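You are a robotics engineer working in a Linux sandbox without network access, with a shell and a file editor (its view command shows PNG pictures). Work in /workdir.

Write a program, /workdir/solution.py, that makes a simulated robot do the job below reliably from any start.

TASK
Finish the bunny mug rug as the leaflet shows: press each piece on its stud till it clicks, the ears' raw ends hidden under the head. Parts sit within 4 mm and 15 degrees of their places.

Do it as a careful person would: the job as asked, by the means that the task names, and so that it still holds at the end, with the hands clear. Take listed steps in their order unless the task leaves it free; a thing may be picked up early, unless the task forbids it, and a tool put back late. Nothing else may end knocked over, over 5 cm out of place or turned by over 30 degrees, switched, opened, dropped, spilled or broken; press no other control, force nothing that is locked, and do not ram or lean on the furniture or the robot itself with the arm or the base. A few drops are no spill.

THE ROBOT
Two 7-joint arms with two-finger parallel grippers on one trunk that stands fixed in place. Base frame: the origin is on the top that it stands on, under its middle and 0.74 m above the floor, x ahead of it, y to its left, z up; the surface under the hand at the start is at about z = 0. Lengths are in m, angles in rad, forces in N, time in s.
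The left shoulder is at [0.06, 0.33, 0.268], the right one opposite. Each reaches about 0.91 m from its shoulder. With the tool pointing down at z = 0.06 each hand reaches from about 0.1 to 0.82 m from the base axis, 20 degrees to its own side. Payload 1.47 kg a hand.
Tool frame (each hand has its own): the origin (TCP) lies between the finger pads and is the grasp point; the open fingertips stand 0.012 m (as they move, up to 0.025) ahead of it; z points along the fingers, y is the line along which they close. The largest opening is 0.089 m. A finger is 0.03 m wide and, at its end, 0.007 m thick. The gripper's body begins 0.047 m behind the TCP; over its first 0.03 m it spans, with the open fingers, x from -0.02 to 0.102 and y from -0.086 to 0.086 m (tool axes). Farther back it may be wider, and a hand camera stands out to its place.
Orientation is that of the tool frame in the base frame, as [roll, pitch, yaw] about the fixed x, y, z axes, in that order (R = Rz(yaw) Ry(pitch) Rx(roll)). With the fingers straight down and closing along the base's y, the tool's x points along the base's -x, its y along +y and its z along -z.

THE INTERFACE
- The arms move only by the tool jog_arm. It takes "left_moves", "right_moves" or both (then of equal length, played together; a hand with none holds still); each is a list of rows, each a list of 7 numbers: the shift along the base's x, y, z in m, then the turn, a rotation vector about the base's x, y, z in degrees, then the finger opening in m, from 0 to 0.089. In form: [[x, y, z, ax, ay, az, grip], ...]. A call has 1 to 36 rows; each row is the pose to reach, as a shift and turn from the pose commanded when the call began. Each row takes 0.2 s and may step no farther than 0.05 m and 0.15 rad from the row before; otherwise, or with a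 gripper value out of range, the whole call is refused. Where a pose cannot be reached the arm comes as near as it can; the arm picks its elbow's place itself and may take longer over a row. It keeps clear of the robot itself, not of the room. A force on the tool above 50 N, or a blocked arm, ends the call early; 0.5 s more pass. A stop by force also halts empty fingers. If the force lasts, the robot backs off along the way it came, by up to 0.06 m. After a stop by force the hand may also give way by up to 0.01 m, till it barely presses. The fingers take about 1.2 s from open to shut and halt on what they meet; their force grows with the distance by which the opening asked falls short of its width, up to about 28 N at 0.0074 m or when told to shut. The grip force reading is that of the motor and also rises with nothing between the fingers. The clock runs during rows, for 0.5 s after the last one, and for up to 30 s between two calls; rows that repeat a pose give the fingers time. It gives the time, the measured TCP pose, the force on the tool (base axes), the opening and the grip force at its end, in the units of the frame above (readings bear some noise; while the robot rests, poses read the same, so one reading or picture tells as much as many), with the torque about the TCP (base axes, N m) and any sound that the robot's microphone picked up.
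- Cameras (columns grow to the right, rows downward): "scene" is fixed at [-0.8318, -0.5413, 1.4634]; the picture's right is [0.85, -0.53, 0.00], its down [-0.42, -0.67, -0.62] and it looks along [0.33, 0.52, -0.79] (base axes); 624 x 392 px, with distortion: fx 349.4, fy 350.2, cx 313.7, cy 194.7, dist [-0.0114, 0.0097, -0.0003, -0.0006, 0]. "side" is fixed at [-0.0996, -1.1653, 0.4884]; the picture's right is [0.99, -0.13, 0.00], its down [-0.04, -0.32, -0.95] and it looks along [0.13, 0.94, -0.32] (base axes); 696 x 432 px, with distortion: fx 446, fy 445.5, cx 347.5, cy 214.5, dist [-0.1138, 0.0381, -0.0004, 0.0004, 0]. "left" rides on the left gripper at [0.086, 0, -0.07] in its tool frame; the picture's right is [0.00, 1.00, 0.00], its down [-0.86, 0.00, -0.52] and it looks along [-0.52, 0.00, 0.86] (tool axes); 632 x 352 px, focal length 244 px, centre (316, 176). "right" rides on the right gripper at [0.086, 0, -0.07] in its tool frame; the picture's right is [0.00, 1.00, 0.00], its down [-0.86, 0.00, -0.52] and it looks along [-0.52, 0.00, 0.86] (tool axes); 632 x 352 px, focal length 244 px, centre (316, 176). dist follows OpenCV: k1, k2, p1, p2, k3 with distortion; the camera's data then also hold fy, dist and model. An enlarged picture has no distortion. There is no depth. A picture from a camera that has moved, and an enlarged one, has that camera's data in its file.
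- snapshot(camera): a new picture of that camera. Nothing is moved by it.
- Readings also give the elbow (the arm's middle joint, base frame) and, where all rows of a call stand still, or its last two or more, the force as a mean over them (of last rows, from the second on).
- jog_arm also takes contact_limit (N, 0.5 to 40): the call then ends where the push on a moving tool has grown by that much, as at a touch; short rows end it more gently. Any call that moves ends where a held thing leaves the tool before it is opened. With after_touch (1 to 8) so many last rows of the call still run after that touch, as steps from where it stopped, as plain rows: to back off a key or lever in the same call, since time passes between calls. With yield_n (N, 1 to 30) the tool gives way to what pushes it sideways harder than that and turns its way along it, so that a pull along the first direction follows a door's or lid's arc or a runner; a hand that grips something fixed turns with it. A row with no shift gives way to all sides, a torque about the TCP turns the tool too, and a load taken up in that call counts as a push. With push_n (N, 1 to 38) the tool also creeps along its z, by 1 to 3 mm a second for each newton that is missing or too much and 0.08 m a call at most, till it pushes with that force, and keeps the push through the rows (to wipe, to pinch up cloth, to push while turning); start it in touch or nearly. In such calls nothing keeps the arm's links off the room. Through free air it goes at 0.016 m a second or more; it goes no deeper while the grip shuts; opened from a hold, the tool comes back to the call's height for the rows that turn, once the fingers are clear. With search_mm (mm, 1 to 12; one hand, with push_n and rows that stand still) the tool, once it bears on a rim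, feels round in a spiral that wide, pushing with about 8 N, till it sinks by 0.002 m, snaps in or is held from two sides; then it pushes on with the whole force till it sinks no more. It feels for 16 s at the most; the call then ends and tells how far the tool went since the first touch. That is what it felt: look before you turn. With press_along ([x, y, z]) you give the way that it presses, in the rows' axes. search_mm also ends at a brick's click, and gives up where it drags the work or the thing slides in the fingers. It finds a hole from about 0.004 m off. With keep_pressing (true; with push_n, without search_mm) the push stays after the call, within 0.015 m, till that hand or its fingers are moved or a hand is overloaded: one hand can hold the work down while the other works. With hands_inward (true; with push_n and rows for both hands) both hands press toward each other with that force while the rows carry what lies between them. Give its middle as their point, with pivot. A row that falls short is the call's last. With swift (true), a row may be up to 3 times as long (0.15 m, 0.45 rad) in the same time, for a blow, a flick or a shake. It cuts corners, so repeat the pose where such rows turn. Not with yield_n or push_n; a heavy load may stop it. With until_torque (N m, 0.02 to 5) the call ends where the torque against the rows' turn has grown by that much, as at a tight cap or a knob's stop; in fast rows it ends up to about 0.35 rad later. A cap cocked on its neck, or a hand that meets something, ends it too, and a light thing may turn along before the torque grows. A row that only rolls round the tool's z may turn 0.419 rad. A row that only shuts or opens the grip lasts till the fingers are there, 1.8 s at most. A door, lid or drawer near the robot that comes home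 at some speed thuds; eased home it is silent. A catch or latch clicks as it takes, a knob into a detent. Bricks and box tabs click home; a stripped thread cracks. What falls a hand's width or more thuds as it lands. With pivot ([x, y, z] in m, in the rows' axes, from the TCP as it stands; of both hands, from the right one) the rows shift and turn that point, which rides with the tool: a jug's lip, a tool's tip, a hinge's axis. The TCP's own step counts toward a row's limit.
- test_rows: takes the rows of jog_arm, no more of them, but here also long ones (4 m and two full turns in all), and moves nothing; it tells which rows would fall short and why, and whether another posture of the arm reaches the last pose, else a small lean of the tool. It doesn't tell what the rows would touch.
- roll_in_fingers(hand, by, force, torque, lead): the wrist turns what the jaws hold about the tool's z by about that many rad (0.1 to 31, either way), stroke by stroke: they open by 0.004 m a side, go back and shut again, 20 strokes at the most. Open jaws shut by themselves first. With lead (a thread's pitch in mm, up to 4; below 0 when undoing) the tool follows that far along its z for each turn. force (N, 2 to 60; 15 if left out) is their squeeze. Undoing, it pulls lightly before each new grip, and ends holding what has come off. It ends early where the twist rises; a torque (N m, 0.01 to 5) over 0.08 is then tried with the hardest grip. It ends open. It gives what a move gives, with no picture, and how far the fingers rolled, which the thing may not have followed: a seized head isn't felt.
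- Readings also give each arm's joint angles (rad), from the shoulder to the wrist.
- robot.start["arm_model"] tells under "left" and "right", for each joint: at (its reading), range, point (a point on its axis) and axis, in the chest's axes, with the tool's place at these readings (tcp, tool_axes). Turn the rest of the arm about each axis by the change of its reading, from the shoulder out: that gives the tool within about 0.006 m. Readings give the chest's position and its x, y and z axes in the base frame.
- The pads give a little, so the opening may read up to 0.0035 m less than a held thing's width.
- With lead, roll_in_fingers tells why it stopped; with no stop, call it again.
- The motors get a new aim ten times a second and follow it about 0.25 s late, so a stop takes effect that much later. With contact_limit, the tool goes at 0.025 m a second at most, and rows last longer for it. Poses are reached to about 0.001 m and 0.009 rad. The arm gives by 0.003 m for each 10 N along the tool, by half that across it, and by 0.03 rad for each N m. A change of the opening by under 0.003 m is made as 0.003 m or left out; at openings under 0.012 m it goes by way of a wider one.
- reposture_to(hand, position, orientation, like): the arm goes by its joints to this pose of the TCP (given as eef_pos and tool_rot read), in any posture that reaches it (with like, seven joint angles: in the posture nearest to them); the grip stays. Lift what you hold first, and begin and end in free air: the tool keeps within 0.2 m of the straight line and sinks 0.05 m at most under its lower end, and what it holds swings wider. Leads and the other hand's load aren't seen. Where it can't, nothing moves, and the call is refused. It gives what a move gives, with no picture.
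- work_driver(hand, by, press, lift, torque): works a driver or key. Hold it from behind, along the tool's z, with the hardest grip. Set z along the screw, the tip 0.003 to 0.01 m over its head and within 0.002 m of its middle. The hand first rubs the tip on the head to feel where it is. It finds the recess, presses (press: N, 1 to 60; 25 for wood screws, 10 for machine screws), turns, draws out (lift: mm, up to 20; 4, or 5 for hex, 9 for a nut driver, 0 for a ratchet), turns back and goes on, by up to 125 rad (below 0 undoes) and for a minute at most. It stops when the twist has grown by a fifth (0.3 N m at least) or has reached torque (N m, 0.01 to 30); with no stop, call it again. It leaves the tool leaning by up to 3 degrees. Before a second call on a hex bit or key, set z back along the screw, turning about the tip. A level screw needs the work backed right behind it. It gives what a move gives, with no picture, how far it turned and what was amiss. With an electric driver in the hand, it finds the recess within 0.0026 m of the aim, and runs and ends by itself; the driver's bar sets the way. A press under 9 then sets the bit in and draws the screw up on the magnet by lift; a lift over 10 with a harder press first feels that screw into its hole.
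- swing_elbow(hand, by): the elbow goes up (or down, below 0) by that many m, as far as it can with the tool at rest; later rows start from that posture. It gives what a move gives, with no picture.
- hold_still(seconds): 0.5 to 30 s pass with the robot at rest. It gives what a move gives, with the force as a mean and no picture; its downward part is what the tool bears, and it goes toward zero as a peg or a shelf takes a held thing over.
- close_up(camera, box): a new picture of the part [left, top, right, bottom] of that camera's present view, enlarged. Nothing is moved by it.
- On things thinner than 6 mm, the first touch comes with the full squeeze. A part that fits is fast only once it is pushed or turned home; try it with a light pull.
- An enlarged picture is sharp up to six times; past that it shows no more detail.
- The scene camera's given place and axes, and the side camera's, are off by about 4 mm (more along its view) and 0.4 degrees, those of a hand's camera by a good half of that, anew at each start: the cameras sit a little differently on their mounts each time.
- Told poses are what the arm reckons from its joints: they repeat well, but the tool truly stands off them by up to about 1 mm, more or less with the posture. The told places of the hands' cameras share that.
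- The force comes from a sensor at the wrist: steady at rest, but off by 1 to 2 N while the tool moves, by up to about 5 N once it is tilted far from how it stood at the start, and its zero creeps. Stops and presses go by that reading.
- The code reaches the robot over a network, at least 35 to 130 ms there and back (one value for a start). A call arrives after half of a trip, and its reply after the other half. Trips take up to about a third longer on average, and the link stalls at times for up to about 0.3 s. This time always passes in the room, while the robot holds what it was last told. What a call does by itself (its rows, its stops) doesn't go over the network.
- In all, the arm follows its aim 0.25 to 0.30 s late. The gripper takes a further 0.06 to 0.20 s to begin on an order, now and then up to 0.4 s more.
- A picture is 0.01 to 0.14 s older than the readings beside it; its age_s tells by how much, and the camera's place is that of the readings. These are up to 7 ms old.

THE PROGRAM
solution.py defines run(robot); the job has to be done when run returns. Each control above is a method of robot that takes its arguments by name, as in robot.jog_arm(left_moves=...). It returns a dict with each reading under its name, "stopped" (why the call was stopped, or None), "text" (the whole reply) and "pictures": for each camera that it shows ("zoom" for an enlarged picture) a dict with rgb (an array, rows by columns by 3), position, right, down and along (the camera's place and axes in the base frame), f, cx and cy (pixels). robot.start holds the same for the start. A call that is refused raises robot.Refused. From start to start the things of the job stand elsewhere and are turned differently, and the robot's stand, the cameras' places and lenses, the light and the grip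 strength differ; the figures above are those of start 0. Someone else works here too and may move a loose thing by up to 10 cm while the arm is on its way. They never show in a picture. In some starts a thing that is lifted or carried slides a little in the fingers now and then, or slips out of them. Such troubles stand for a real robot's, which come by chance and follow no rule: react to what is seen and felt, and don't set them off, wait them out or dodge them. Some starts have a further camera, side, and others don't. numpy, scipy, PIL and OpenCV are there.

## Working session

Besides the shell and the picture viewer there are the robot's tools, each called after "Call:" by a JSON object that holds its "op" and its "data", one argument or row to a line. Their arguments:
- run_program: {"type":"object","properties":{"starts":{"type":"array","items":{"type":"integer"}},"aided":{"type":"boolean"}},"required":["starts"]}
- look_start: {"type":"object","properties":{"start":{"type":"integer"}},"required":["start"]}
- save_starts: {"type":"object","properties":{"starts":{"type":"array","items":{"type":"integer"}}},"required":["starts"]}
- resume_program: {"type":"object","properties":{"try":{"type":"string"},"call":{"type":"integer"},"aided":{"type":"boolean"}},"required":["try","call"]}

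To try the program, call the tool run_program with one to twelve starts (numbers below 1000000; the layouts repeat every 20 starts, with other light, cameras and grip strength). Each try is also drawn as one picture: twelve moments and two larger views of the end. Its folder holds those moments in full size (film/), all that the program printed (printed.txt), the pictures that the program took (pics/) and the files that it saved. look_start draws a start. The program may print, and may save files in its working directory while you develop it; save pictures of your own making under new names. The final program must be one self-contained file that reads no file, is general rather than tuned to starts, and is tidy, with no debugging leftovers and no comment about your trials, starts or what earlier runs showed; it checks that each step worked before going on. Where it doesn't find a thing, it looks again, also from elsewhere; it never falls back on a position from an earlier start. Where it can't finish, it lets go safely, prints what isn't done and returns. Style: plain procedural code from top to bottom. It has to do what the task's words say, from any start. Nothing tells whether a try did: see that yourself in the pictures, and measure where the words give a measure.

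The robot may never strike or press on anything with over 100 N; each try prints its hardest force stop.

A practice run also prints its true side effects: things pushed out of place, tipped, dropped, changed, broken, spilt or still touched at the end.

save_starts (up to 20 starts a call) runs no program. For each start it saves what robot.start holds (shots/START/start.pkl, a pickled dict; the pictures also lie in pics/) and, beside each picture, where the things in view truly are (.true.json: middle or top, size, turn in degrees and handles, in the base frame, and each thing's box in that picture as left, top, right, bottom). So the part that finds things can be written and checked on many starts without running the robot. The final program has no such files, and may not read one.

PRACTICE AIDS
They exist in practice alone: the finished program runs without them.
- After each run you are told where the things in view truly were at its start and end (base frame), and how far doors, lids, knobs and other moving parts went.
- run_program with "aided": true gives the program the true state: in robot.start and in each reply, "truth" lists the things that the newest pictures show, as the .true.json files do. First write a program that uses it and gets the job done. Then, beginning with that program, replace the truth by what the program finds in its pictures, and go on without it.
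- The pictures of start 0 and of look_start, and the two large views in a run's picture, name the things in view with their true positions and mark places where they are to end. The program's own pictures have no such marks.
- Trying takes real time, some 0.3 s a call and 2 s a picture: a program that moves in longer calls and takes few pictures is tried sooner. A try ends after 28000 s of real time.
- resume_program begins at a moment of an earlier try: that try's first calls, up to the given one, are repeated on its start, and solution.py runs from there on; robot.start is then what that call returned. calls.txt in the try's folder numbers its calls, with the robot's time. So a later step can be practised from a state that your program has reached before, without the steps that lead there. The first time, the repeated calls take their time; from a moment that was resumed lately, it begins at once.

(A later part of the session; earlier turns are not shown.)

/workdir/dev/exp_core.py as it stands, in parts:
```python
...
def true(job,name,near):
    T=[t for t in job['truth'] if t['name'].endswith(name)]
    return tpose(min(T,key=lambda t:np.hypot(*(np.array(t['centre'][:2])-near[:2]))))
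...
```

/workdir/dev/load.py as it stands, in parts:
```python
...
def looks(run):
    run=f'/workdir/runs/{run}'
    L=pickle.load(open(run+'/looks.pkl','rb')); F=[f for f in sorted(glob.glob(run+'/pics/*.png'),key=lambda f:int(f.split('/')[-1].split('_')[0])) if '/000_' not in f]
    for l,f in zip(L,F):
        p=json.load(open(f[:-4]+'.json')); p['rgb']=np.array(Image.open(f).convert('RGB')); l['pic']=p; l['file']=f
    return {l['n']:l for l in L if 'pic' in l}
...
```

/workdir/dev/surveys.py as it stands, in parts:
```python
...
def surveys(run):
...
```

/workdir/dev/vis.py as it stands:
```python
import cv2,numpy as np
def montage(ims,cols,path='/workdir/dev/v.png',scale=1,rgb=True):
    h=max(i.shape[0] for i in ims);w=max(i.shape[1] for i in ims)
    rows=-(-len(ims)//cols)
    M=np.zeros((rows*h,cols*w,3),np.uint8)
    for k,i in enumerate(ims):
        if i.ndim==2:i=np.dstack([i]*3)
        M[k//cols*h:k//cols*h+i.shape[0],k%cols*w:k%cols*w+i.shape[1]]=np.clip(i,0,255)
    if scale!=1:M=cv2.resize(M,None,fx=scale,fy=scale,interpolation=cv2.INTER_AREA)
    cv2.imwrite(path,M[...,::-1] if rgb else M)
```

```bash
cd /workdir; ./odd 026_start13 026_start0 026_start16 026_start17 026_start18 026_start19
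```

```text
== 026_start13
[left ear] 42 ! reposture_to [] [-0.346, -0.648, 0.26, 2.384, 0.155, 1.386, -0.168]
[left ear] 61 see ear [-2.3 0.2 -0.3 -0. -0.6 -0.1] @ [389 -45 46 0] m 76 T(387,-45,z45,y0,t0)
[left ear] 67 put down [415.4 62.1 3. 0.2] tip 0.0
[right ear] 115 see ear [-2.1 0.2 -0.2 0.2 -0.6 -0.] @ [389 -88 46 1] m 79 T(387,-89,z46,y0,t1)
[right ear] 122 put down [415.3 62.3 3. 0.7] tip 0.0
[right ear] 137 see ear [-5.7 0.1 -0.1 0.8 0.4 -0.1] @ [389 -88 46 1] m 77 T(384,-88,z46,y1,t1)
[right ear] 144 put down [415.8 63.4 3. 1.2] tip 0.0
[head] 194 see head [-0.4 4.7 -0.1 -1.3 0.3 0.2] @ [306 -68 49 1] m 79 T(306,-69,z45,y-2,t0)
[head] 197 ! stopped in row 6 (right hand): the held thing left the tool []
[head] 202 put down [174.9 -28.6 3. -0.4] tip 0.0
[head] 210 grasp right SHIFT r0.319 wrist-7 lean-0.26 W59.2
[head] 222 put down [175.9 16.8 3. -31.2] tip 0.0
[head] 243 lower left [0.1 0.3 7.1] F[0.4 -0.4 -0.3] w50.7 g3.6
[head] 250 put down [176.1 -27.9 3. 0.6] tip 0.0
[head] 259 pick False F[0.1 0.4 -0.4] w69.2 g0.0
[head] 282 locate head None @ [177 -29 3 -1] s0.38 m 5 T(193,56,z3,y1,t0)
[head] 282 approach None
[head] 308 SURVEY True  bow(497,198) carrot(162,-458) eye(183,-113) eye(265,-251) head(261,-551) nose(403,-493) paw(172,-222) paw(311,84)
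[head] 312 locate head None @ [261 -551 0 39] s0.51 m 6 T(193,56,z3,y1,t0)
[head] 312 approach None
[head] 340 SURVEY True  bow(496,197) carrot(162,-458) eye(185,-112) eye(256,-173) head(196,55) nose(403,-492) paw(170,-223) paw(312,85)
[nose] 400 ! stopped in row 3 (right hand): the force on the tool changed by as much as was asked; the commanded pose now lies on the row's line, as far alon
[left eye] 406 locate eye [-0.2 2.8 0. 0. -0.1 0.2] @ [256 -173 9 0] s0.47 m 45 T(185,-112,z3,y-94,t0)
[left eye] 406 grasp right SHIFT r0.253 wrist-39 lean-0.00 W13.5
[left eye] 411 pick False F[0. 0.1 0.3] w22.9 g0.1
[left eye] 414 locate eye [-0.3 3.2 0.7 0. -0.3 -0.] @ [256 -170 10 0] s0.49 m 37 T(185,-112,z3,y-94,t0)
[left eye] 414 grasp right SHIFT r0.255 wrist5 lean-0.00 W13.5
[left eye] 419 pick False F[0.5 0. -0.1] w23.3 g0.0
[left eye] 422 locate eye [0.8 -2.1 0.9 0. -0.2 0.2] @ [255 -167 10 0] s0.47 m 39 T(185,-112,z3,y-94,t0)
[left eye] 422 grasp right SHIFT r0.254 wrist-9 lean-0.00 W13.4
[left eye] 427 pick False F[0.4 0.7 0.2] w23.3 g0.1
[left eye] 430 locate eye None @ [256 -169 10 0] s0.48 m 29 T(185,-112,z3,y-94,t0)
[left eye] 430 approach None
[left eye] 449 ! reposture_to [] [-0.351, -0.644, 0.262, 2.379, 0.157, 1.396, -0.164]
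[left eye] 458 SURVEY True  bow(496,198) carrot(163,-458) eye(182,-112) eye(267,-249) paw(310,84) paw(172,-223)
[left eye] 479 ! stopped in row 3 (left hand): the force on the tool changed by as much as was asked; the commanded pose now lies on the row's line, as far along
[right eye] 486 locate eye [-1.5 -5.4 0.4 0. 0. -0.1] @ [267 -249 9 0] s0.47 m 41 T(317,-51,z31,y-154,t0)
[right eye] 486 grasp left SHIFT r0.620 wrist-19 lean-0.00 W13.4
[right eye] 491 pick False F[0. 0.1 0.] w23.7 g0.1
[right eye] 494 locate eye [2.7 2.9 1. 0. -0.1 -0.3] @ [265 -255 9 0] s0.50 m 36 T(317,-51,z31,y-154,t0)
[right eye] 494 grasp left SHIFT r0.618 wrist85 lean-0.00 W13.5
[right eye] 499 pick False F[0. 0.1 0.] w23.3 g0.0
[right eye] 502 locate eye [-0.5 -1.2 0.3 0. -0.1 -0.1] @ [268 -252 9 0] s0.50 m 48 T(317,-51,z31,y-154,t0)
[right eye] 502 grasp left SHIFT r0.619 wrist70 lean-0.00 W13.5
[right eye] 507 pick False F[-0.3 -0.1 -0.1] w24.1 g0.1
[right eye] 510 locate eye [0.5 2.4 1.2 0. 0.2 0.7] @ [267 -253 9 0] s0.50 m 44 T(317,-51,z31,y-154,t0)
[right eye] 510 grasp left SHIFT r0.617 wrist100 lean-0.00 W13.4
[right eye] 515 pick False F[-0.3 -0.2 0.] w23.7 g0.1
[right eye] 518 locate eye [-0.5 -2.9 0.2 0. -0.2 0.9] @ [268 -251 9 0] s0.49 m 42 T(317,-51,z31,y-154,t0)
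[right eye] 518 grasp left SHIFT r0.619 wrist55 lean-0.00 W13.5
[right eye] 523 pick False F[-0.3 0. 0.] w23.7 g0.0
[right eye] 526 locate eye [-1.1 -1.8 0.7 0. -0.3 -0.2] @ [267 -254 9 0] s0.49 m 41 T(317,-51,z31,y-154,t0)
[right eye] 526 grasp left SHIFT r0.621 wrist-4 lean-0.00 W13.5
[right eye] 531 pick False F[-0.4 0. 0.] w23.3 g0.1
[right eye] 534 locate eye [0.8 1.7 0.4 0. 0.1 -0.6] @ [266 -255 9 0] s0.49 m 42 T(317,-51,z31,y-154,t0)
[right eye] 534 grasp left SHIFT r0.619 wrist40 lean-0.00 W13.4
[right eye] 539 pick False F[-0.3 -0.1 0.1] w23.7 g0.0
[right eye] 542 locate eye [-0.4 -1.1 0.3 0. 0.6 -0.6] @ [267 -254 9 0] s0.49 m 45 T(317,-51,z31,y-154,t0)
[right eye] 542 grasp left SHIFT r0.620 wrist11 lean-0.00 W13.5
[right eye] 547 pick False F[-0.3 0. 0.1] w23.3 g0.0
[right eye] 550 grasp left SHIFT r0.620 wrist26 lean-0.00 W13.5
[right eye] 555 pick False F[-0.2 0.2 0.] w23.7 g0.0
[right eye] 563 locate eye [1.6 4.3 1. 0. -0. 0.] @ [267 -254 9 0] s0.50 m 39 T(317,-51,z31,y-154,t0)
[right eye] 563 grasp right SHIFT r0.223 wrist-6 lean-0.00 W13.5
[right eye] 568 pick False F[0.4 0.4 0.7] w22.9 g0.1
[right eye] 571 locate eye [-0.3 1. 1.2 0. 0.2 0.5] @ [268 -250 9 0] s0.50 m 48 T(317,-51,z31,y-154,t0)
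[right eye] 571 grasp right SHIFT r0.223 wrist9 lean-0.00 W13.4
[right eye] 576 pick False F[0.7 0.4 0.4] w22.9 g0.1
[right eye] 579 locate eye [-0.6 -2.6 0.1 0. -0. 0.2] @ [268 -249 9 0] s0.50 m 48 T(317,-51,z31,y-154,t0)
[right eye] 579 grasp right SHIFT r0.222 wrist-21 lean-0.00 W13.5
[right eye] 584 pick False F[0.8 0.5 0.3] w22.9 g0.0
[right eye] 587 locate eye [-0.2 3.6 1.4 0. -0.3 0.5] @ [267 -252 9 0] s0.49 m 47 T(317,-51,z31,y-154,t0)
[right eye] 587 grasp right SHIFT r0.223 wrist23 lean-0.00 W13.5
[right eye] 592 pick False F[0.5 0.2 0.4] w23.3 g0.1
[right eye] 595 locate eye [0.7 -3.9 0.7 0. -0.2 0.9] @ [267 -248 9 0] s0.49 m 49 T(317,-51,z31,y-154,t0)
[right eye] 595 grasp right SHIFT r0.222 wrist-36 lean-0.00 W13.5
[right eye] 600 pick False F[0.8 0.9 0.2] w23.3 g0.0
[right eye] 603 locate eye [-1.8 3.4 0.8 0. -1.5 -1.] @ [268 -252 9 0] s0.49 m 47 T(317,-51,z31,y-154,t0)
[right eye] 603 grasp right SHIFT r0.222 wrist38 lean-0.00 W13.5
[right eye] 608 pick False F[1. 0.9 0.2] w23.3 g0.1
== 026_start0
[left ear] 64 see ear [-3. 1.2 -0.5 -0. -0.6 -0.] @ [438 53 46 0] m 72 T(437,54,z46,y0,t0)
[left ear] 71 put down [436.8 174.1 3. 30.2] tip 0.0
[left ear] 89 see ear [-1.8 -0.5 -0.3 -0.3 -1.4 -0.] @ [439 54 46 0] m 69 T(439,53,z46,y0,t0)
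[right ear] 134 pick False F[-0.3 0. -0.1] w48.8 g0.0
[right ear] 151 see ear [-3.8 -0.2 -0.1 0.7 -0. -0.] @ [439 10 46 0] m 74 T(435,10,z46,y1,t1)
[right ear] 157 put down [437. 160.2 3. 1.2] tip 0.0
[head] 201 ! stopped in row 13 (right hand): the held thing left the tool []
[head] 210 grasp left SHIFT r0.323 wrist-92 lean-0.26 W59.2
[head] 222 put down [377. 174. 3. 111.4] tip 0.0
[head] 232 ! stopped in row 15 (left hand): the held thing left the tool []
[head] 236 grasp left SHIFT r0.389 wrist-6 lean-0.00 W59.2
[head] 239 lower left [0.5 -0.4 8.8] F[-0.6 0.3 1.] w68.8 g0.5
[head] 249 put down [391.1 174.5 3. 45.3] tip 0.0
[head] 261 see rug None @ [385 -30 4 0] m 26 T(376,-15,z3,y1,t0)
[head] 267 put down [377.3 174.5 3. -29.3] tip 0.0
[head] 287 ! reposture_to [] [-0.346, -0.644, 0.257, 2.381, 0.155, 1.391, -0.166]
[head] 296 SURVEY True  bow(306,222) carrot(455,-409) eye(198,-84) eye(502,-266) head(376,177) nose(515,-369) paw(246,-225) paw(237,79)
[nose] 340 ! stopped in row 13 (right hand): the held thing left the tool []
[nose] 344 locate nose None @ [373 -58 10 23] s0.29 m 31 T(394,-127,z10,y-128,t0)
[nose] 344 approach None
[nose] 371 SURVEY True  bow(305,220) carrot(456,-410) eye(199,-85) eye(504,-266) nose(394,-126) paw(245,-229) paw(237,78)
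[nose] 374 grasp left SHIFT r0.565 wrist-36 lean-0.00 W15.3
[nose] 385 put down [392.9 -184.4 3. 0.] tip 0.0
[nose] 393 dome [0. 0. 10.] [391.8 -184.7] T(393,-186,z3,y-128,t0)
[nose] 397 see nose None @ [392 -185 3 -90] m 29 T(391,-186,z3,y-127,t0)
[left eye] 424 grasp left SHIFT r0.437 wrist72 lean-0.00 W13.5
[left eye] 435 put down [228. -79.5 3. -0.6] tip 0.0
[left eye] 448 see eye [-1.9 -1.2 -0. 0. -0. -0.] @ [355 65 48 1] m 76 T(354,64,z48,y30,t0)
[left paw] 526 see paw [-0.1 2. -0. 0.6 -1. 0.3] @ [299 91 11 1] m 90 T(300,92,z11,y2,t0)
[right paw] 560 see paw [-1. 2.4 0. -0.5 -0.9 0.3] @ [301 1 10 1] m 87 T(301,3,z11,y0,t0)
[carrot] 572 grasp right SHIFT r0.400 wrist7 lean-0.00 W25.0
[carrot] 583 put down [452.9 -379.3 3. -169.4] tip 0.0
== 026_start16
[nose] 187 see nose [2.7 0.1 -0.1 0. -0.1 -0.] @ [351 -17 48 0] m 81 T(352,-19,z48,y-61,t0)
[nose] 193 put down [243.2 -22.1 3. 0.6] tip 0.0
[left eye] 232 pick False F[0.1 -0.6 0.2] w22.6 g0.2
[left eye] 236 locate eye None @ [532 -13 3 0] s0.35 m 0 T(512,47,z3,y-30,t0)
[left eye] 236 approach None
[left eye] 255 ! reposture_to [] [-0.344, -0.648, 0.257, 2.382, 0.157, 1.391, -0.164]
[left eye] 264 SURVEY True  bow(539,254) carrot(247,-326) eye(285,-245) eye(516,48) paw(229,64) paw(281,-410)
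[carrot] 401 grasp right SHIFT r0.206 wrist-6 lean-0.00 W25.0
[carrot] 412 put down [262.1 -325.2 3. 173.] tip 0.0
[carrot] 432 lower left [-0.1 -0.2 6.7] F[0. -0.6 -0.3] w19.1 g13.0
[carrot] 439 put down [531.6 -84.5 3. -90.] tip 0.0
[carrot] 443 ! reposture_to [] [-0.344, -0.641, 0.258, 2.379, 0.155, 1.395, -0.166]
[bow] 493 see bow [2.8 1.6 -0.1 0.2 -0.4 0.] @ [311 -16 46 1] m 93 T(312,-16,z46,y1,t0)
[bow] 499 put down [246.4 -9.7 3. 0.7] tip 0.0
== 026_start17
[right ear] 84 grasp right SHIFT r0.430 wrist-5 lean-0.00 W37.8
[right ear] 95 put down [528.1 -291.1 3. 44.1] tip 0.0
[right eye] 261 see eye [3.3 -2.5 0. 0. 0. 0.] @ [292 -368 3 0] m 55 T(292,-369,z3,y5,t0)
[right eye] 268 see eye [-0.8 2.7 -0. 0. -0. -0.] @ [366 16 48 0] m 50 T(363,18,z47,y6,t0)
[right eye] 275 put down [243.3 25. 3. -0.1] tip 0.0
[left paw] 315 grasp left SHIFT r0.396 wrist45 lean-0.00 W29.8
[left paw] 326 put down [454.1 309.7 3. -148.5] tip 0.0
[left paw] 339 see paw [-1.8 1.8 -0. -5.5 0. 0.2] @ [310 80 46 0] m 82 T(310,81,z46,y-6,t0)
[right paw] 366 grasp right SHIFT r0.166 wrist-15 lean-0.26 W29.8
[right paw] 377 put down [258. -290.7 3. -45.4] tip 0.0
[right paw] 384 lower left [-0.4 -0.4 29.] F[-0.1 -0.2 0.5] w40.0 g0.2
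[right paw] 386 pick False F[-0.1 -0.3 0.1] w40.0 g0.1
[bow] 473 grasp left SHIFT r0.292 wrist-74 lean-0.00 W22.2
[bow] 485 put down [348.6 309.8 3. -158.] tip 0.0
[bow] 495 ! stopped in row 9 (left hand): the held thing left the tool []
[bow] 504 locate bow None @ [323 102 9 5] s0.30 m 7 T(332,177,z3,y-168,t0)
[bow] 504 approach None
[bow] 523 ! reposture_to [] [-0.361, -0.644, 0.267, 2.379, 0.164, 1.393, -0.176]
[bow] 532 SURVEY True  bow(331,179)
[bow] 569 see ear [0. -1.9 0.3 -1.8 -0.6 -0.6] @ [443 52 9 0] m 92 T(444,50,z10,y-2,t0)
== 026_start18
[right ear] 94 pick False F[0.1 0. -0.1] w48.4 g0.1
[right ear] 118 locate ear None @ [454 -154 3 23] s0.26 m 18 T(372,-137,z3,y21,t0)
[right ear] 118 approach None
[right ear] 137 ! reposture_to [] [-0.347, -0.644, 0.26, 2.379, 0.157, 1.393, -0.166]
[right ear] 146 SURVEY True  bow(528,241) carrot(186,-134) ear(371,-136) eye(239,69) eye(459,-292) head(301,396) nose(110,15) paw(249,-230) paw(520,351)
[head] 194 see head [2.7 -0.6 -0. -0. 0.4 0.] @ [356 129 49 1] m 80 T(358,130,z49,y0,t0)
[nose] 217 grasp left SHIFT r0.321 wrist81 lean-0.42 W15.3
[nose] 228 put down [227.9 19.4 3. -0.5] tip 0.0
[right paw] 377 see paw [0.3 -1.9 -0. -0. -0.2 -0.] @ [312 85 47 1] m 89 T(311,85,z46,y0,t0)
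[carrot] 401 grasp left SHIFT r0.481 wrist67 lean-0.00 W25.0
[carrot] 413 put down [227.4 -130.3 3. 157.1] tip 0.0
[carrot] 431 see carrot [2.7 -1.1 -0.1 0.2 -0.1 -0.] @ [419 58 47 1] m 72 T(419,58,z47,y0,t1)
[carrot] 437 put down [527.5 49.6 3. -88.9] tip 0.0
[carrot] 450 see carrot [0.2 -2.2 -0.1 -0. -0.6 -0.] @ [417 56 47 1] m 72 T(415,55,z47,y1,t0)
[bow] 473 grasp left SHIFT r0.477 wrist-114 lean-0.00 W22.2
[bow] 484 put down [528.2 244.5 3. 114.1] tip 0.0
== 026_start19
[right ear] 100 see ear [2.7 0.6 -0. -0.1 -0.8 -0.] @ [440 61 46 0] m 66 T(442,62,z45,y0,t1)
[right ear] 107 put down [438.7 220.5 3. 29.5] tip 0.0
[nose] 180 ! reposture_to [] [-0.347, -0.646, 0.26, 2.382, 0.157, 1.391, -0.169]
[nose] 193 see nose [0.7 -2. -0.1 0. -0.1 0.] @ [351 81 47 0] m 83 T(350,79,z47,y-33,t0)
[nose] 198 ! stopped in row 6 (left hand): the force on the tool changed by as much as was asked; the commanded pose now lies on the row's line, as far along
[left eye] 216 see eye [2. 0.7 -0. 0. 0. -0.] @ [366 100 47 0] m 78 T(366,101,z47,y-38,t0)
[right paw] 336 see paw [1. -1.9 -0. -0. -0.2 0.1] @ [311 35 47 0] m 90 T(310,33,z46,y0,t0)
```

```bash
cd /workdir; grep SURVEY runs/026_start13/log.txt runs/024_start13/log.txt | cut -c1-330; cat dev/surveys.py dev/t33.py dev/show.py; ./lg 026_start13 400 412
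```

```text
runs/026_start13/log.txt: 31 SURVEY True rug [ 335.3 -130.     3.     0.1] mat [ 145.5 -508. ] [517.5 251. ] bow(497,199) carrot(162,-457) ear(421,156) ear(285,-468) eye(183,-111) eye(265,-247) head(209,181) nose(400,-492) paw(171,-222) paw(311,87)
runs/026_start13/log.txt:308 SURVEY True rug [ 335.4 -131.1    3.     0.7] mat [ 147.  -509.5] [516.  249.5] bow(497,198) carrot(162,-458) eye(183,-113) eye(265,-251) head(261,-551) nose(403,-493) paw(172,-222) paw(311,84)
runs/026_start13/log.txt:340 SURVEY True rug [ 335.3 -130.7    3.     0.8] mat [ 148.5 -511. ] [516. 251.] bow(496,197) carrot(162,-458) eye(185,-112) eye(256,-173) head(196,55) nose(403,-492) paw(170,-223) paw(312,85)
runs/026_start13/log.txt:458 SURVEY True rug [ 336.2 -132.     3.     0.5] mat [ 148.5 -511. ] [516.  249.5] bow(496,198) carrot(163,-458) eye(182,-112) eye(267,-249) paw(310,84) paw(172,-223)
runs/024_start13/log.txt: 31 SURVEY True rug [ 335.3 -129.9    3.     0.1] mat [ 145.5 -509.5] [517.5 249.5] carrot(162,-456) paw(168,-222) paw(310,86) eye(184,-112) eye(271,-174) nose(402,-492) head(207,180) ear(422,152) ear(286,-468) bow(500,198)
runs/024_start13/log.txt:234 SURVEY True rug [ 335.  -129.2    3.     0.8] mat [ 148.5 -509.5] [516.  249.5] carrot(164,-456) paw(171,-223) paw(176,-679) eye(186,-114) eye(271,-174) nose(400,-494) head(156,-661) bow(498,198)
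runs/024_start13/log.txt:265 SURVEY True rug [ 334.5 -129.     3.     0.8] mat [ 146.9 -511.1] [517.2 251.2] carrot(165,-456) paw(171,-223) paw(176,-678) eye(186,-114) eye(271,-174) nose(400,-494) head(345,-706) bow(496,197)
runs/024_start13/log.txt:301 SURVEY True rug [ 334.6 -129.5    3.     0.8] mat [ 148.5 -509.5] [516.  249.5] carrot(165,-456) paw(169,-223) paw(322,65) eye(186,-114) eye(271,-175) nose(402,-492) head(297,65) bow(498,197)
# collects the surveys of logged runs with their truth
exec(open('/workdir/dev/load.py').read())
import re
def surveys(run):
    L=looks(run); log=open(f'/workdir/runs/{run}/log.txt').read().splitlines()
    done=[];step=None;out=[];cal=None;seen=set()
    for l in log:
        w=l.split()
        if len(w)<2 or not w[0].isdigit(): continue
        n=int(w[0])
        if w[1]=='STEP': step=next(s for s in STEPS if s['name']==' '.join(w[2:]))
        if w[1]=='->' and w[2]=='True': done.append(step)
        if w[1]=='cal' and cal is None:
            ks=[k for k in L if k<=n][-4:]; v=np.array(re.findall(r'\[([^\]]*)\]',l)[0].split(),float); m=np.array(re.findall(r'\[([^\]]*)\]',l)[1].split(),float)/1000
            cal=([viewof(L[k],m) for k in ks],flat_pose(*v[:3]/1000,np.radians(v[3])))
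        if w[1]=='SURVEY':
            ks=[k for k in L if k<=n][-6:]
            T={}
            for k in ks:
                for t in L[k]['truth'] or []:
                    kind=t['name'].split()[-1]
                    if kind in SHAPES and not any(kk[0]==kind and np.hypot(kk[1]-t['centre'][0],kk[2]-t['centre'][1])<0.005 for kk in T): T[kind,*t['centre'][:2]]=t
            B=re.findall(r'\[([^\]]*)\]',l); v=np.array(B[0].split(),float); lo,hi=(np.array(b.split(),float)/1000 for b in B[1:3])
            job=dict(done=list(done),rug=flat_pose(*v[:3]/1000,np.radians(v[3])),mat=np.array([lo,[hi[0],lo[1]],hi,[lo[0],hi[1]]]),leaflet=hi[0]+0.01,mistaken=[])
            out.append(dict(run=run,n=n,views=[viewof(L[k]) for k in ks],job=job,truth=list(T.values()),step=step,cal=cal))
    return out
exec(open('/workdir/dev/t32.py').read().split('def ev(s)')[0])
def ev(s):
    job=s['job']; kind=s['step']['kind']; corner,size=FIELD
    taken=[p[:2] for o,p in assembly(job) if o==kind]
    T=[t for t in s['truth'] if t['name'].endswith(kind) and all(np.hypot(*(np.array(t['centre'][:2])-p))>0.008 for p in taken)]
    if not T: return None
    views=s['views']
    plan=plan_view(views,flat_pose(0,0,0.012,0),corner,size); plan[int((job['leaflet']+0.03-corner[0])/CELL):]=np.nan
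    out=[]
    for sc,p in c2(plan,corner,kind,10):
        if any(np.hypot(*(p[:2]-q))<0.012 for q in taken): continue
        g=lying_at(job,*p); ms=[]
        order=sorted(views,key=lambda v:np.linalg.norm(v['eye']-g[:3]))[:2]
        for v in order:
            gg=g.copy(); gg[:2]+=(v['eye'][:2]-g[:2])*(g[2]-0.003)/v['eye'][2]
            ms.append(fit([v],SHAPES[kind],gg,np.array([.003,.003,.002,.08*bool(SHAPES[kind]['marks']),.08,.08,0,0]),(5,2.5,1.2,.8))[1])
        t=[t for t in T if np.hypot(*(p[:2]-t['centre'][:2]))<0.016]
        out.append((t[0]['tilt'] if t else -1,sc,belief(job,kind,sc,p),*ms,*((p[:2]-job['rug'][:2])*1000)))
    return s['run'][-2:],s['n'],kind,len(T),out
from multiprocessing import Pool
S=[s for r in sys.argv[1].split(',') for s in surveys(r) if s['step']]
def f(i): return ev(S[i])
with Pool(2) as P: R=[r for r in P.map(f,range(len(S))) if r]
pickle.dump(R,open('/workdir/dev/t33.pkl','wb'))
exec(open('/workdir/dev/replay.py').read().split("if __name__")[0])
ims=[]
for spec in sys.argv[1:]:
    run,ns=spec.split(':'); L=looks(run)
    for n in map(int,ns.split(',')):
        l=L[n]
        if 'kind' not in l: ims.append(l['pic']['rgb']); continue
        r,c,f,v=relocate(l)
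        ims.append(overlay(l['pic'],v,SHAPES[l['kind']],f[0],k=1,crop=False))
        print(run,n,l['kind'],r is not None,c[0],f[1],(f[0]-l['guess'])[:3]*1000,np.degrees(wrap(f[0]-l['guess']))[3:6])
montage(ims,2)
400 ! stopped in row 3 (right hand): the force on the tool changed by as much as was asked; the commanded pose now lies on the row's line, as far along as the tool got ['
400 lower left [0.5 -0.2 2.7] F[0.1 0.1 -0.7] w15.2 g24.7
402 -> True t 699.3
402 STEP left eye
406 locate eye [-0.2 2.8 0. 0. -0.1 0.2] @ [256 -173 9 0] s0.47 m 45 T(185,-112,z3,y-94,t0)
406 grasp right SHIFT r0.253 wrist-39 lean-0.00 W13.5
408 lower left [-0.2 0.2 -0.2] F[0.1 0. 0.2] w23.7 g0.0
411 pick False F[0. 0.1 0.3] w22.9 g0.1
411 -> False t 713.0
411 STEP left eye
```

View /workdir/runs/026_start13/film.png

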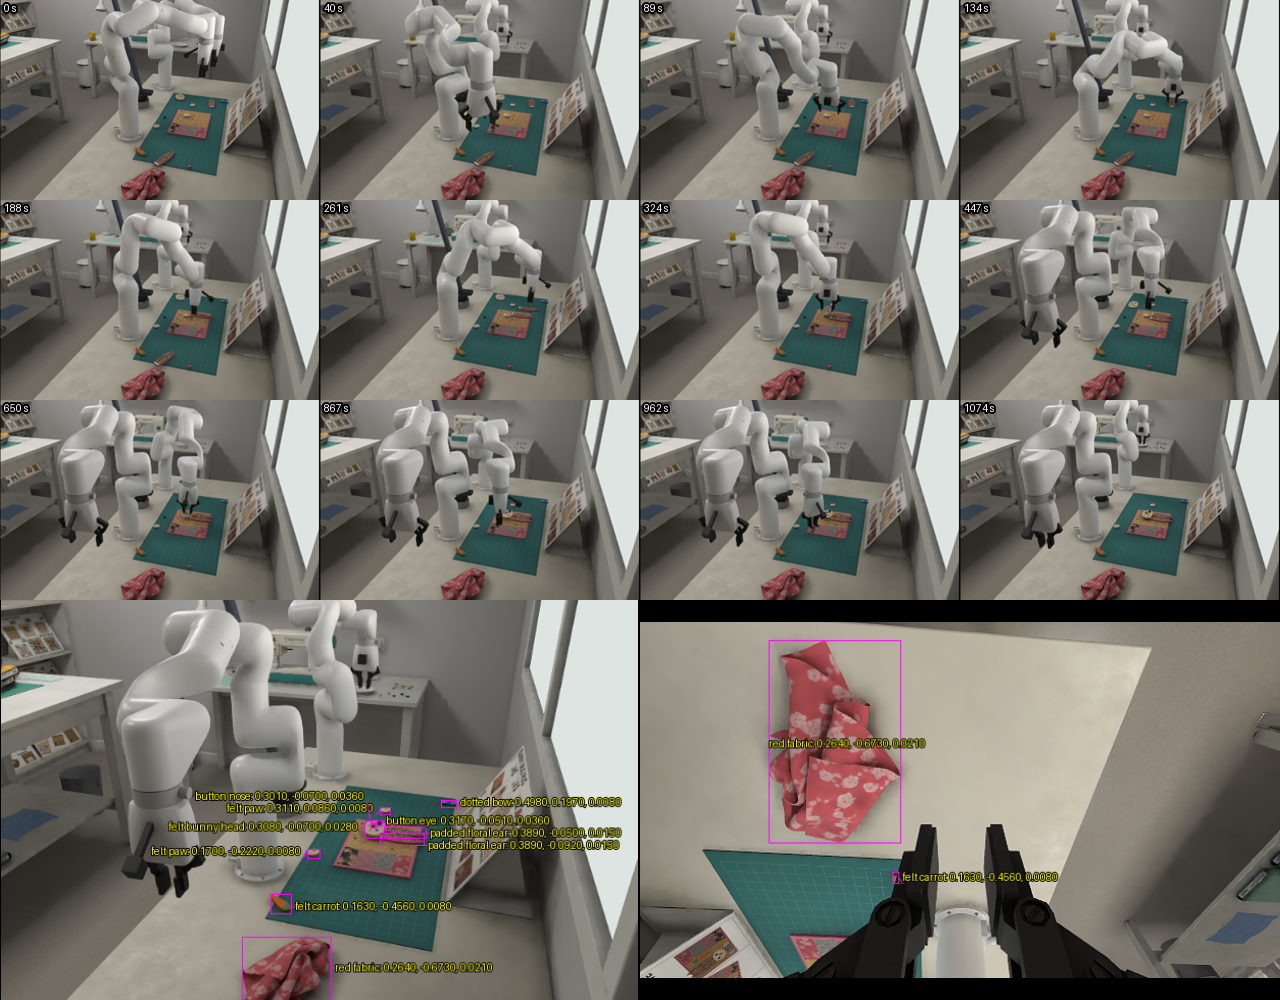

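```bash
cd /workdir; cat > dev/t35.py <<'E'
exec(open('/workdir/dev/surveys.py').read())
S=surveys(sys.argv[1])
for s in S:
    print(s['n'],[(t['name'].split()[-1],np.round(np.array(t['centre'])*1000).tolist()) for t in s['truth'] if t['name'].endswith(sys.argv[2])])
L=looks(sys.argv[1])
s=S[int(sys.argv[3])]
ks=[k for k in L if k<=s['n']][-6:]
montage([L[k]['pic']['rgb'] for k in ks],2)
E
python3 dev/t35.py 026_start13 eye 0; cat dev/load.py | head -50; ls shots | head -30; python3 - <<'E'
import json,glob
for f in glob.glob('/workdir/shots/13/pics/*.true.json'):
    print(f,[(t['name'],t.get('centre')) for t in (lambda d: d if isinstance(d,list) else d['things'])(json.load(open(f))) if 'eye' in t['name']])
E
```

```text
31 [('eye', [185.0, -112.0, 8.0])]
308 [('eye', [185.0, -112.0, 8.0])]
340 [('eye', [185.0, -112.0, 8.0])]
458 [('eye', [185.0, -112.0, 8.0])]
import sys,pickle,glob,json,time; sys.path.insert(0,'/workdir/dev')
from vis import *
for f in ('head0','motion','shapes','vision','find','plan','work'): exec(open(f'/workdir/src/{f}.py').read())
np.set_printoptions(suppress=True,linewidth=200,precision=2)
def overlay(pic,view,shape,pose,k=2,reach=0.8,crop=True):
    im=cv2.resize(pic['rgb'],None,fx=k,fy=k,interpolation=cv2.INTER_CUBIC).copy()
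    P=project(view,placed(pose,edges(shape,pose,view['eye'])[0]))
    t=trace(view,shape,pose,reach)
    for p in P: cv2.circle(im,tuple(int(round(x*16)) for x in np.clip((p+.5)*k-.5,-1e4,1e4)),12,(255,255,0),-1,cv2.LINE_AA,4)
    for p,m in zip(t['pixels'],misses(view,t,pose)):
        if abs(m)>0.3: cv2.circle(im,tuple(int(round(x*16)) for x in (p+.5)*k-.5),16,(255,0,0),-1,cv2.LINE_AA,4)
    if crop:
        a=np.maximum(P.min(0)*k-15,0).astype(int); b=(P.max(0)*k+15).astype(int); im=im[a[1]:b[1],a[0]:b[0]]
    return im
def tpose(t):
    n=t['name'].split()[-1]
    return np.array([*t['centre'][:2],t['foot_top_z'][0],np.radians(t['yaw']+90),0,0,0,0])

def withmask(pic,here,A,w,mount=np.zeros(6)):
    v=remounted(prepared(pic),mount); v['hidden']=finger_mask(v,here,A,w); return v
def toolof(pic):
    ax=np.array([pic['right'],pic['down'],pic['along']]).T; A=ax@CAMERA_AXES.T
    return np.array(pic['position'])-A@CAMERA_AT,A
from PIL import Image
def looks(run):
    run=f'/workdir/runs/{run}'
    L=pickle.load(open(run+'/looks.pkl','rb')); F=[f for f in sorted(glob.glob(run+'/pics/*.png'),key=lambda f:int(f.split('/')[-1].split('_')[0])) if '/000_' not in f]
    for l,f in zip(L,F):
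        p=json.load(open(f[:-4]+'.json')); p['rgb']=np.array(Image.open(f).convert('RGB')); l['pic']=p; l['file']=f
    return {l['n']:l for l in L if 'pic' in l}
def viewof(l,mount=None): return withmask(l['pic'],*l['tool'],l['w'],l['mount'] if mount is None else mount)
0
1
10
11
12
13
14
15
16
17
18
19
2
3
4
5
6
7
8
9
/workdir/shots/13/pics/000_side.true.json [('button eye', [0.185, -0.112, 0.008])]
/workdir/shots/13/pics/000_scene.true.json [('button eye', [0.185, -0.112, 0.008])]
/workdir/shots/13/pics/000_right.true.json [('button eye', [0.185, -0.112, 0.008])]
/workdir/shots/13/pics/000_left.true.json [('button eye', [0.185, -0.112, 0.008])]
```

View /workdir/dev/v.png

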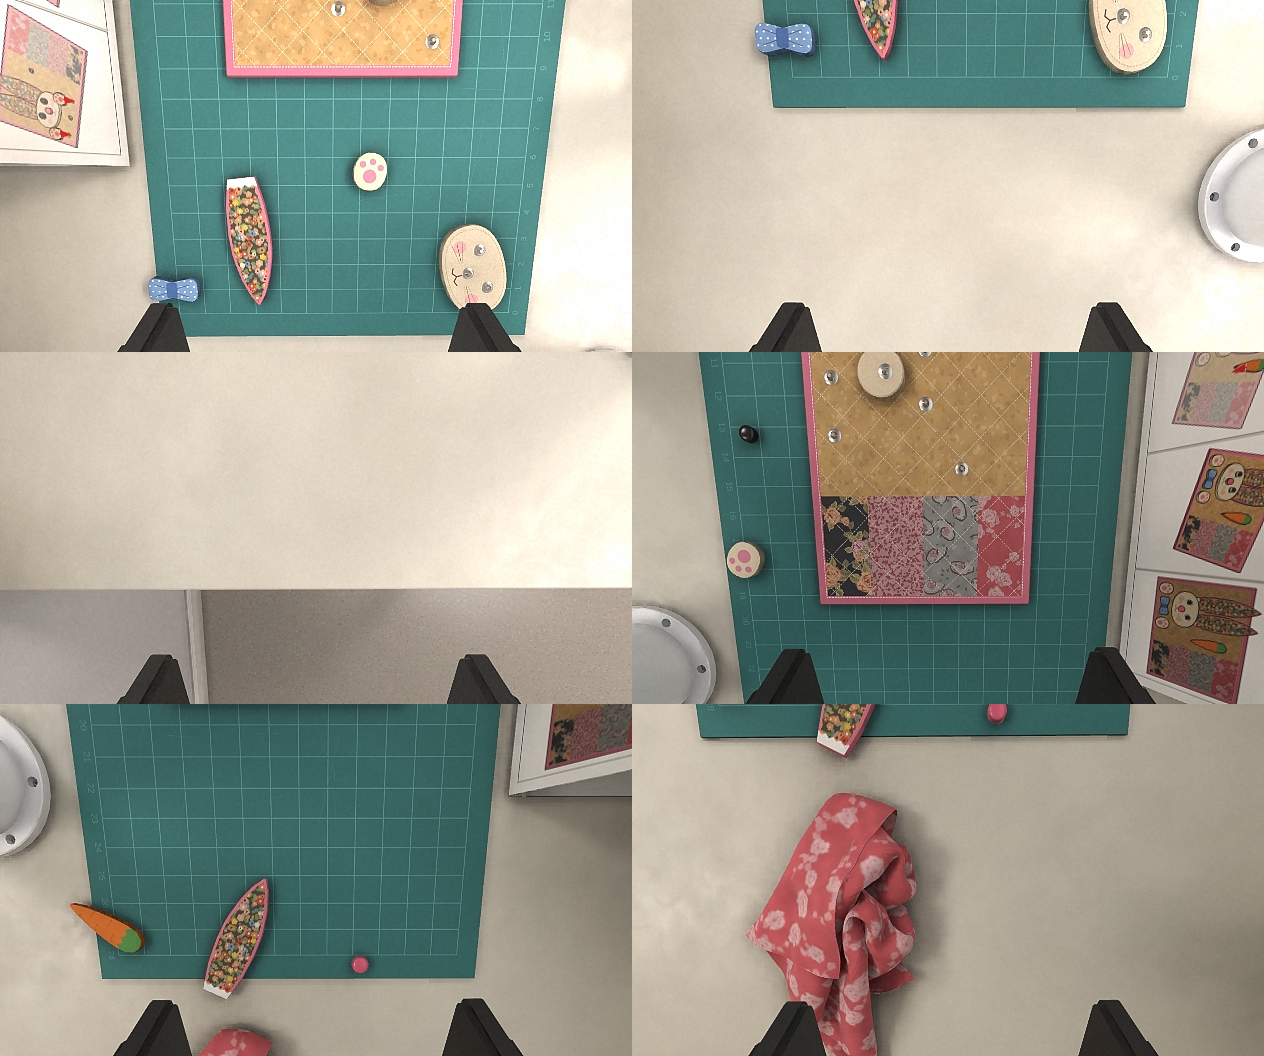

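```bash
cd /workdir; ls shots/13/pics; python3 - <<'E'
import json,glob,numpy as np
from PIL import Image
for s in range(20):
    T={}
    for f in glob.glob(f'/workdir/shots/{s}/pics/*.true.json'):
        d=json.load(open(f)); d=d if isinstance(d,list) else d['things']
        for t in d: T[t['name'].split()[-1],tuple(t.get('centre',t.get('middle',[0,0,0])))]=1
    names=[k[0] for k in T]
    miss=[k for k,n in dict(ear=2,paw=2,eye=2,nose=1,head=1,bow=1,carrot=1).items() if names.count(k)<n]
    print(s,miss,[ (k[0],k[1][:2]) for k in T if k[0] in('rug','eye','nose')])
ims=[Image.open(f'/workdir/shots/13/pics/000_{c}.png').convert('RGB') for c in('scene','side','left','right')]
W=Image.new('RGB',(1400,800))
for i,m in enumerate(ims): W.paste(m,(700*(i%2),440*(i//2)))
W.save('dev/v.png')
E
```

```text
000_left.json
000_left.png
000_left.true.json
000_right.json
000_right.png
000_right.true.json
000_scene.json
000_scene.png
000_scene.true.json
000_side.json
000_side.png
000_side.true.json
0 [] [('eye', (0.503, -0.267)), ('eye', (0.199, -0.085)), ('nose', (0.517, -0.371)), ('rug', (0.387, -0.03))]
1 ['eye'] [('eye', (0.149, -0.248)), ('nose', (0.456, -0.383)), ('rug', (0.387, -0.03))]
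2 ['eye'] [('eye', (0.237, -0.372)), ('nose', (0.483, -0.405)), ('rug', (0.387, -0.08))]
3 [] [('eye', (0.256, -0.042)), ('eye', (0.548, -0.077)), ('nose', (0.258, 0.037)), ('rug', (0.387, -0.03))]
4 [] [('eye', (0.394, -0.345)), ('eye', (0.234, -0.146)), ('nose', (0.24, -0.473)), ('rug', (0.387, -0.18))]
5 [] [('eye', (0.254, -0.336)), ('eye', (0.355, -0.325)), ('nose', (0.52, -0.32)), ('rug', (0.387, 0.02))]
6 ['nose'] [('eye', (0.224, 0.135)), ('eye', (0.274, -0.198)), ('rug', (0.387, 0.02))]
7 [] [('eye', (0.458, -0.32)), ('eye', (0.5, -0.186)), ('nose', (0.255, -0.327)), ('rug', (0.337, -0.08))]
8 [] [('eye', (0.23, 0.118)), ('eye', (0.448, -0.273)), ('nose', (0.533, -0.256)), ('rug', (0.387, 0.02))]
9 [] [('eye', (0.533, -0.101)), ('eye', (0.236, -0.332)), ('nose', (0.265, -0.327)), ('rug', (0.387, -0.08))]
10 [] [('eye', (0.53, -0.366)), ('eye', (0.538, -0.137)), ('nose', (0.205, -0.297)), ('rug', (0.387, -0.08))]
11 ['eye'] [('eye', (0.218, -0.245)), ('nose', (0.198, -0.332)), ('rug', (0.387, -0.08))]
12 [] [('eye', (0.323, -0.465)), ('eye', (0.361, -0.247)), ('nose', (0.463, -0.451)), ('rug', (0.387, -0.08))]
13 ['eye'] [('eye', (0.185, -0.112)), ('nose', (0.402, -0.494)), ('rug', (0.337, -0.13))]
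14 [] [('eye', (0.551, -0.171)), ('eye', (0.245, -0.291)), ('nose', (0.344, -0.258)), ('rug', (0.387, -0.03))]
15 [] [('eye', (0.477, -0.251)), ('eye', (0.396, -0.337)), ('nose', (0.344, -0.228)), ('rug', (0.387, 0.07))]
16 ['nose'] [('eye', (0.531, -0.015)), ('eye', (0.284, -0.244)), ('rug', (0.387, -0.08))]
17 [] [('eye', (0.529, -0.067)), ('eye', (0.292, -0.369)), ('nose', (0.439, -0.368)), ('rug', (0.387, -0.03))]
18 ['eye', 'nose'] [('eye', (0.459, -0.292)), ('rug', (0.387, 0.07))]
19 [] [('eye', (0.376, -0.148)), ('eye', (0.303, -0.35)), ('nose', (0.511, -0.042)), ('rug', (0.387, 0.02))]
```

View /workdir/dev/v.png

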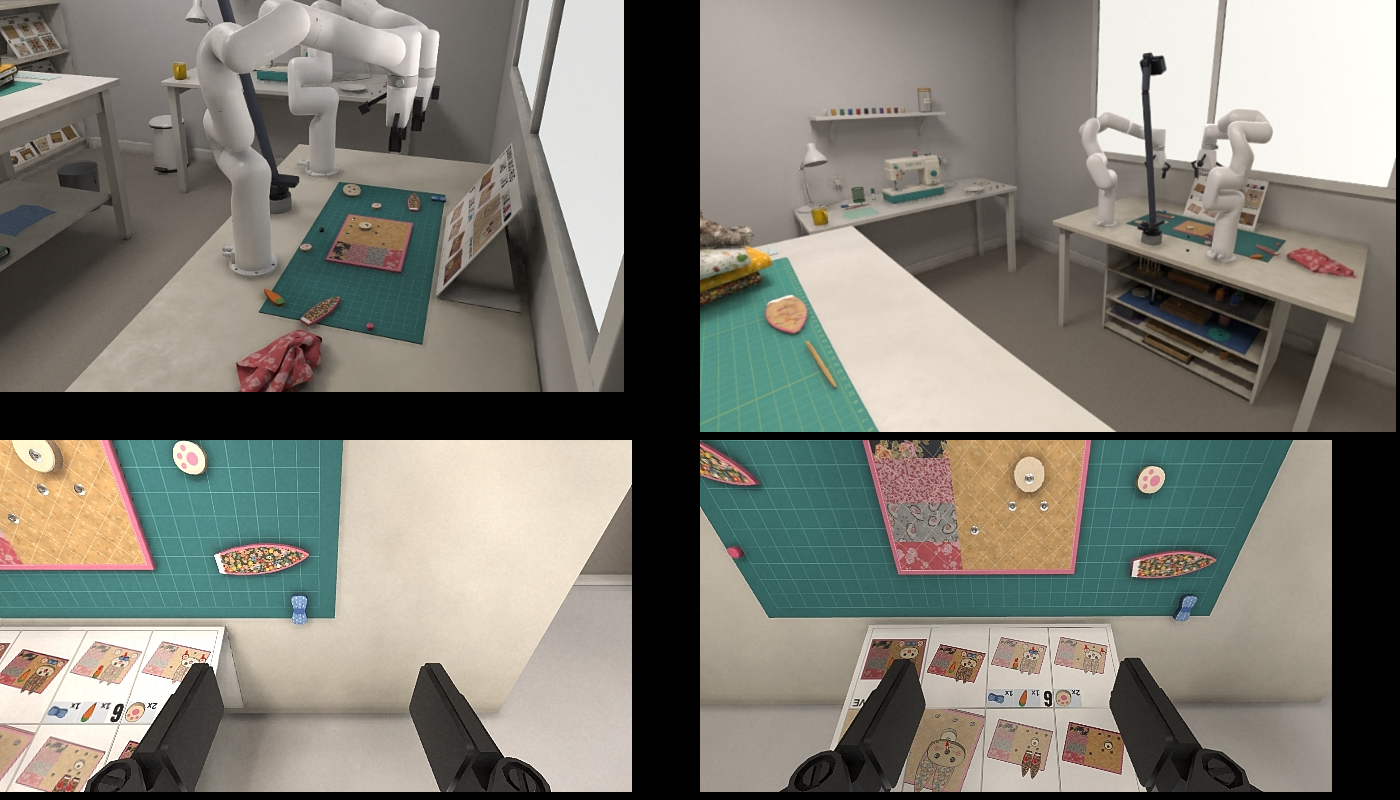

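```bash
cd /workdir; python3 - <<'E'
import json,numpy as np,cv2
from PIL import Image
im=Image.open('shots/13/pics/000_side.png').convert('RGB'); c=json.load(open('shots/13/pics/000_side.json')); print(c)
im.crop((420,200,600,290)).resize((1260,630),Image.BICUBIC).save('dev/v.png')
a=np.array(im).astype(float).sum(2)[245:256,480:495]; r,k=np.unravel_index(a.argmin(),a.shape); px=np.array([480+k+.5,245+r+.5]);print(px)
K=np.array([[c['f'],0,c['cx']],[0,c.get('fy',c['f']),c['cy']],[0,0,1]])
u=cv2.undistortPoints(px[None,None],K,np.array(c.get('dist',[0]*5),float))[0,0]
d=np.array(c['along'])+u[0]*np.array(c['right'])+u[1]*np.array(c['down']); p=np.array(c['position']); print(p+d*(0.005-p[2])/d[2])
E
for s in 1 2 6 11 16 18; do grep -h -m1 SURVEY runs/02[1-6]_start$s/log.txt | head -1 | cut -c1-330; done
```

```text
{'position': [-1.5031, -0.7938, 0.6554], 'right': [0.7172, -0.6969, 0.0], 'down': [-0.2102, -0.2163, -0.9534], 'along': [0.6644, 0.6838, -0.3016], 'f': 348.5, 'cx': 347.5, 'cy': 214.5, 'fy': 348.2, 'dist': [-0.1138, 0.0381, -0.0004, 0.0004, 0], 'model': 'radial', 'age_s': 0.027}
[487.5 250.5]
[ 0.01048998 -0.18616559  0.005     ]
 30 SURVEY True rug [387.  -30.6   3.    0.4] mat [ 197.2 -411.3] [565.6 349.3] nose(456,-385) head(212,156) paw(282,278) paw(207,-131) ear(454,262) ear(240,-334) carrot(332,-362) bow(238,26) eye(260,-121) eye(159,-248)
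 30 SURVEY True rug [387.1 -78.6   3.    0.2] mat [ 198.  -458.5] [565.5 300.5] paw(267,-416) paw(522,174) eye(261,-151) eye(237,-373) ear(418,133) ear(434,-307) bow(177,24) head(288,184) carrot(302,-294) nose(482,-404)
 31 SURVEY True rug [383.8  22.1   3.   -0.3] mat [ 198.  -359.5] [571.5 401. ] paw(240,-259) paw(369,377) head(327,244) carrot(201,-93) eye(225,137) eye(276,-198) nose(248,-346) bow(261,330) ear(483,296) ear(519,-265)
 31 SURVEY True rug [388.1 -81.    3.    0.3] mat [ 198. -457.] [571.5 299. ] bow(285,128) head(326,282) carrot(386,-361) nose(204,-334) paw(470,286) paw(260,-330) ear(496,-370) ear(207,38) eye(260,-210) eye(224,-244)
 31 SURVEY True rug [387.6 -78.9   3.   -0.5] mat [ 201.  -455.5] [568.5 300.5] paw(279,-409) paw(230,62) eye(285,-241) eye(531,-13) nose(224,-115) bow(540,252) carrot(244,-325) ear(452,214) ear(416,-280) head(327,245)
 30 SURVEY True rug [388.1  70.    3.    0.1] mat [ 198. -307.] [568.5 449. ] nose(115,14) head(303,399) paw(248,-231) paw(518,349) eye(459,-289) eye(238,73) carrot(189,-131) bow(528,240) ear(436,424) ear(452,-152)
```

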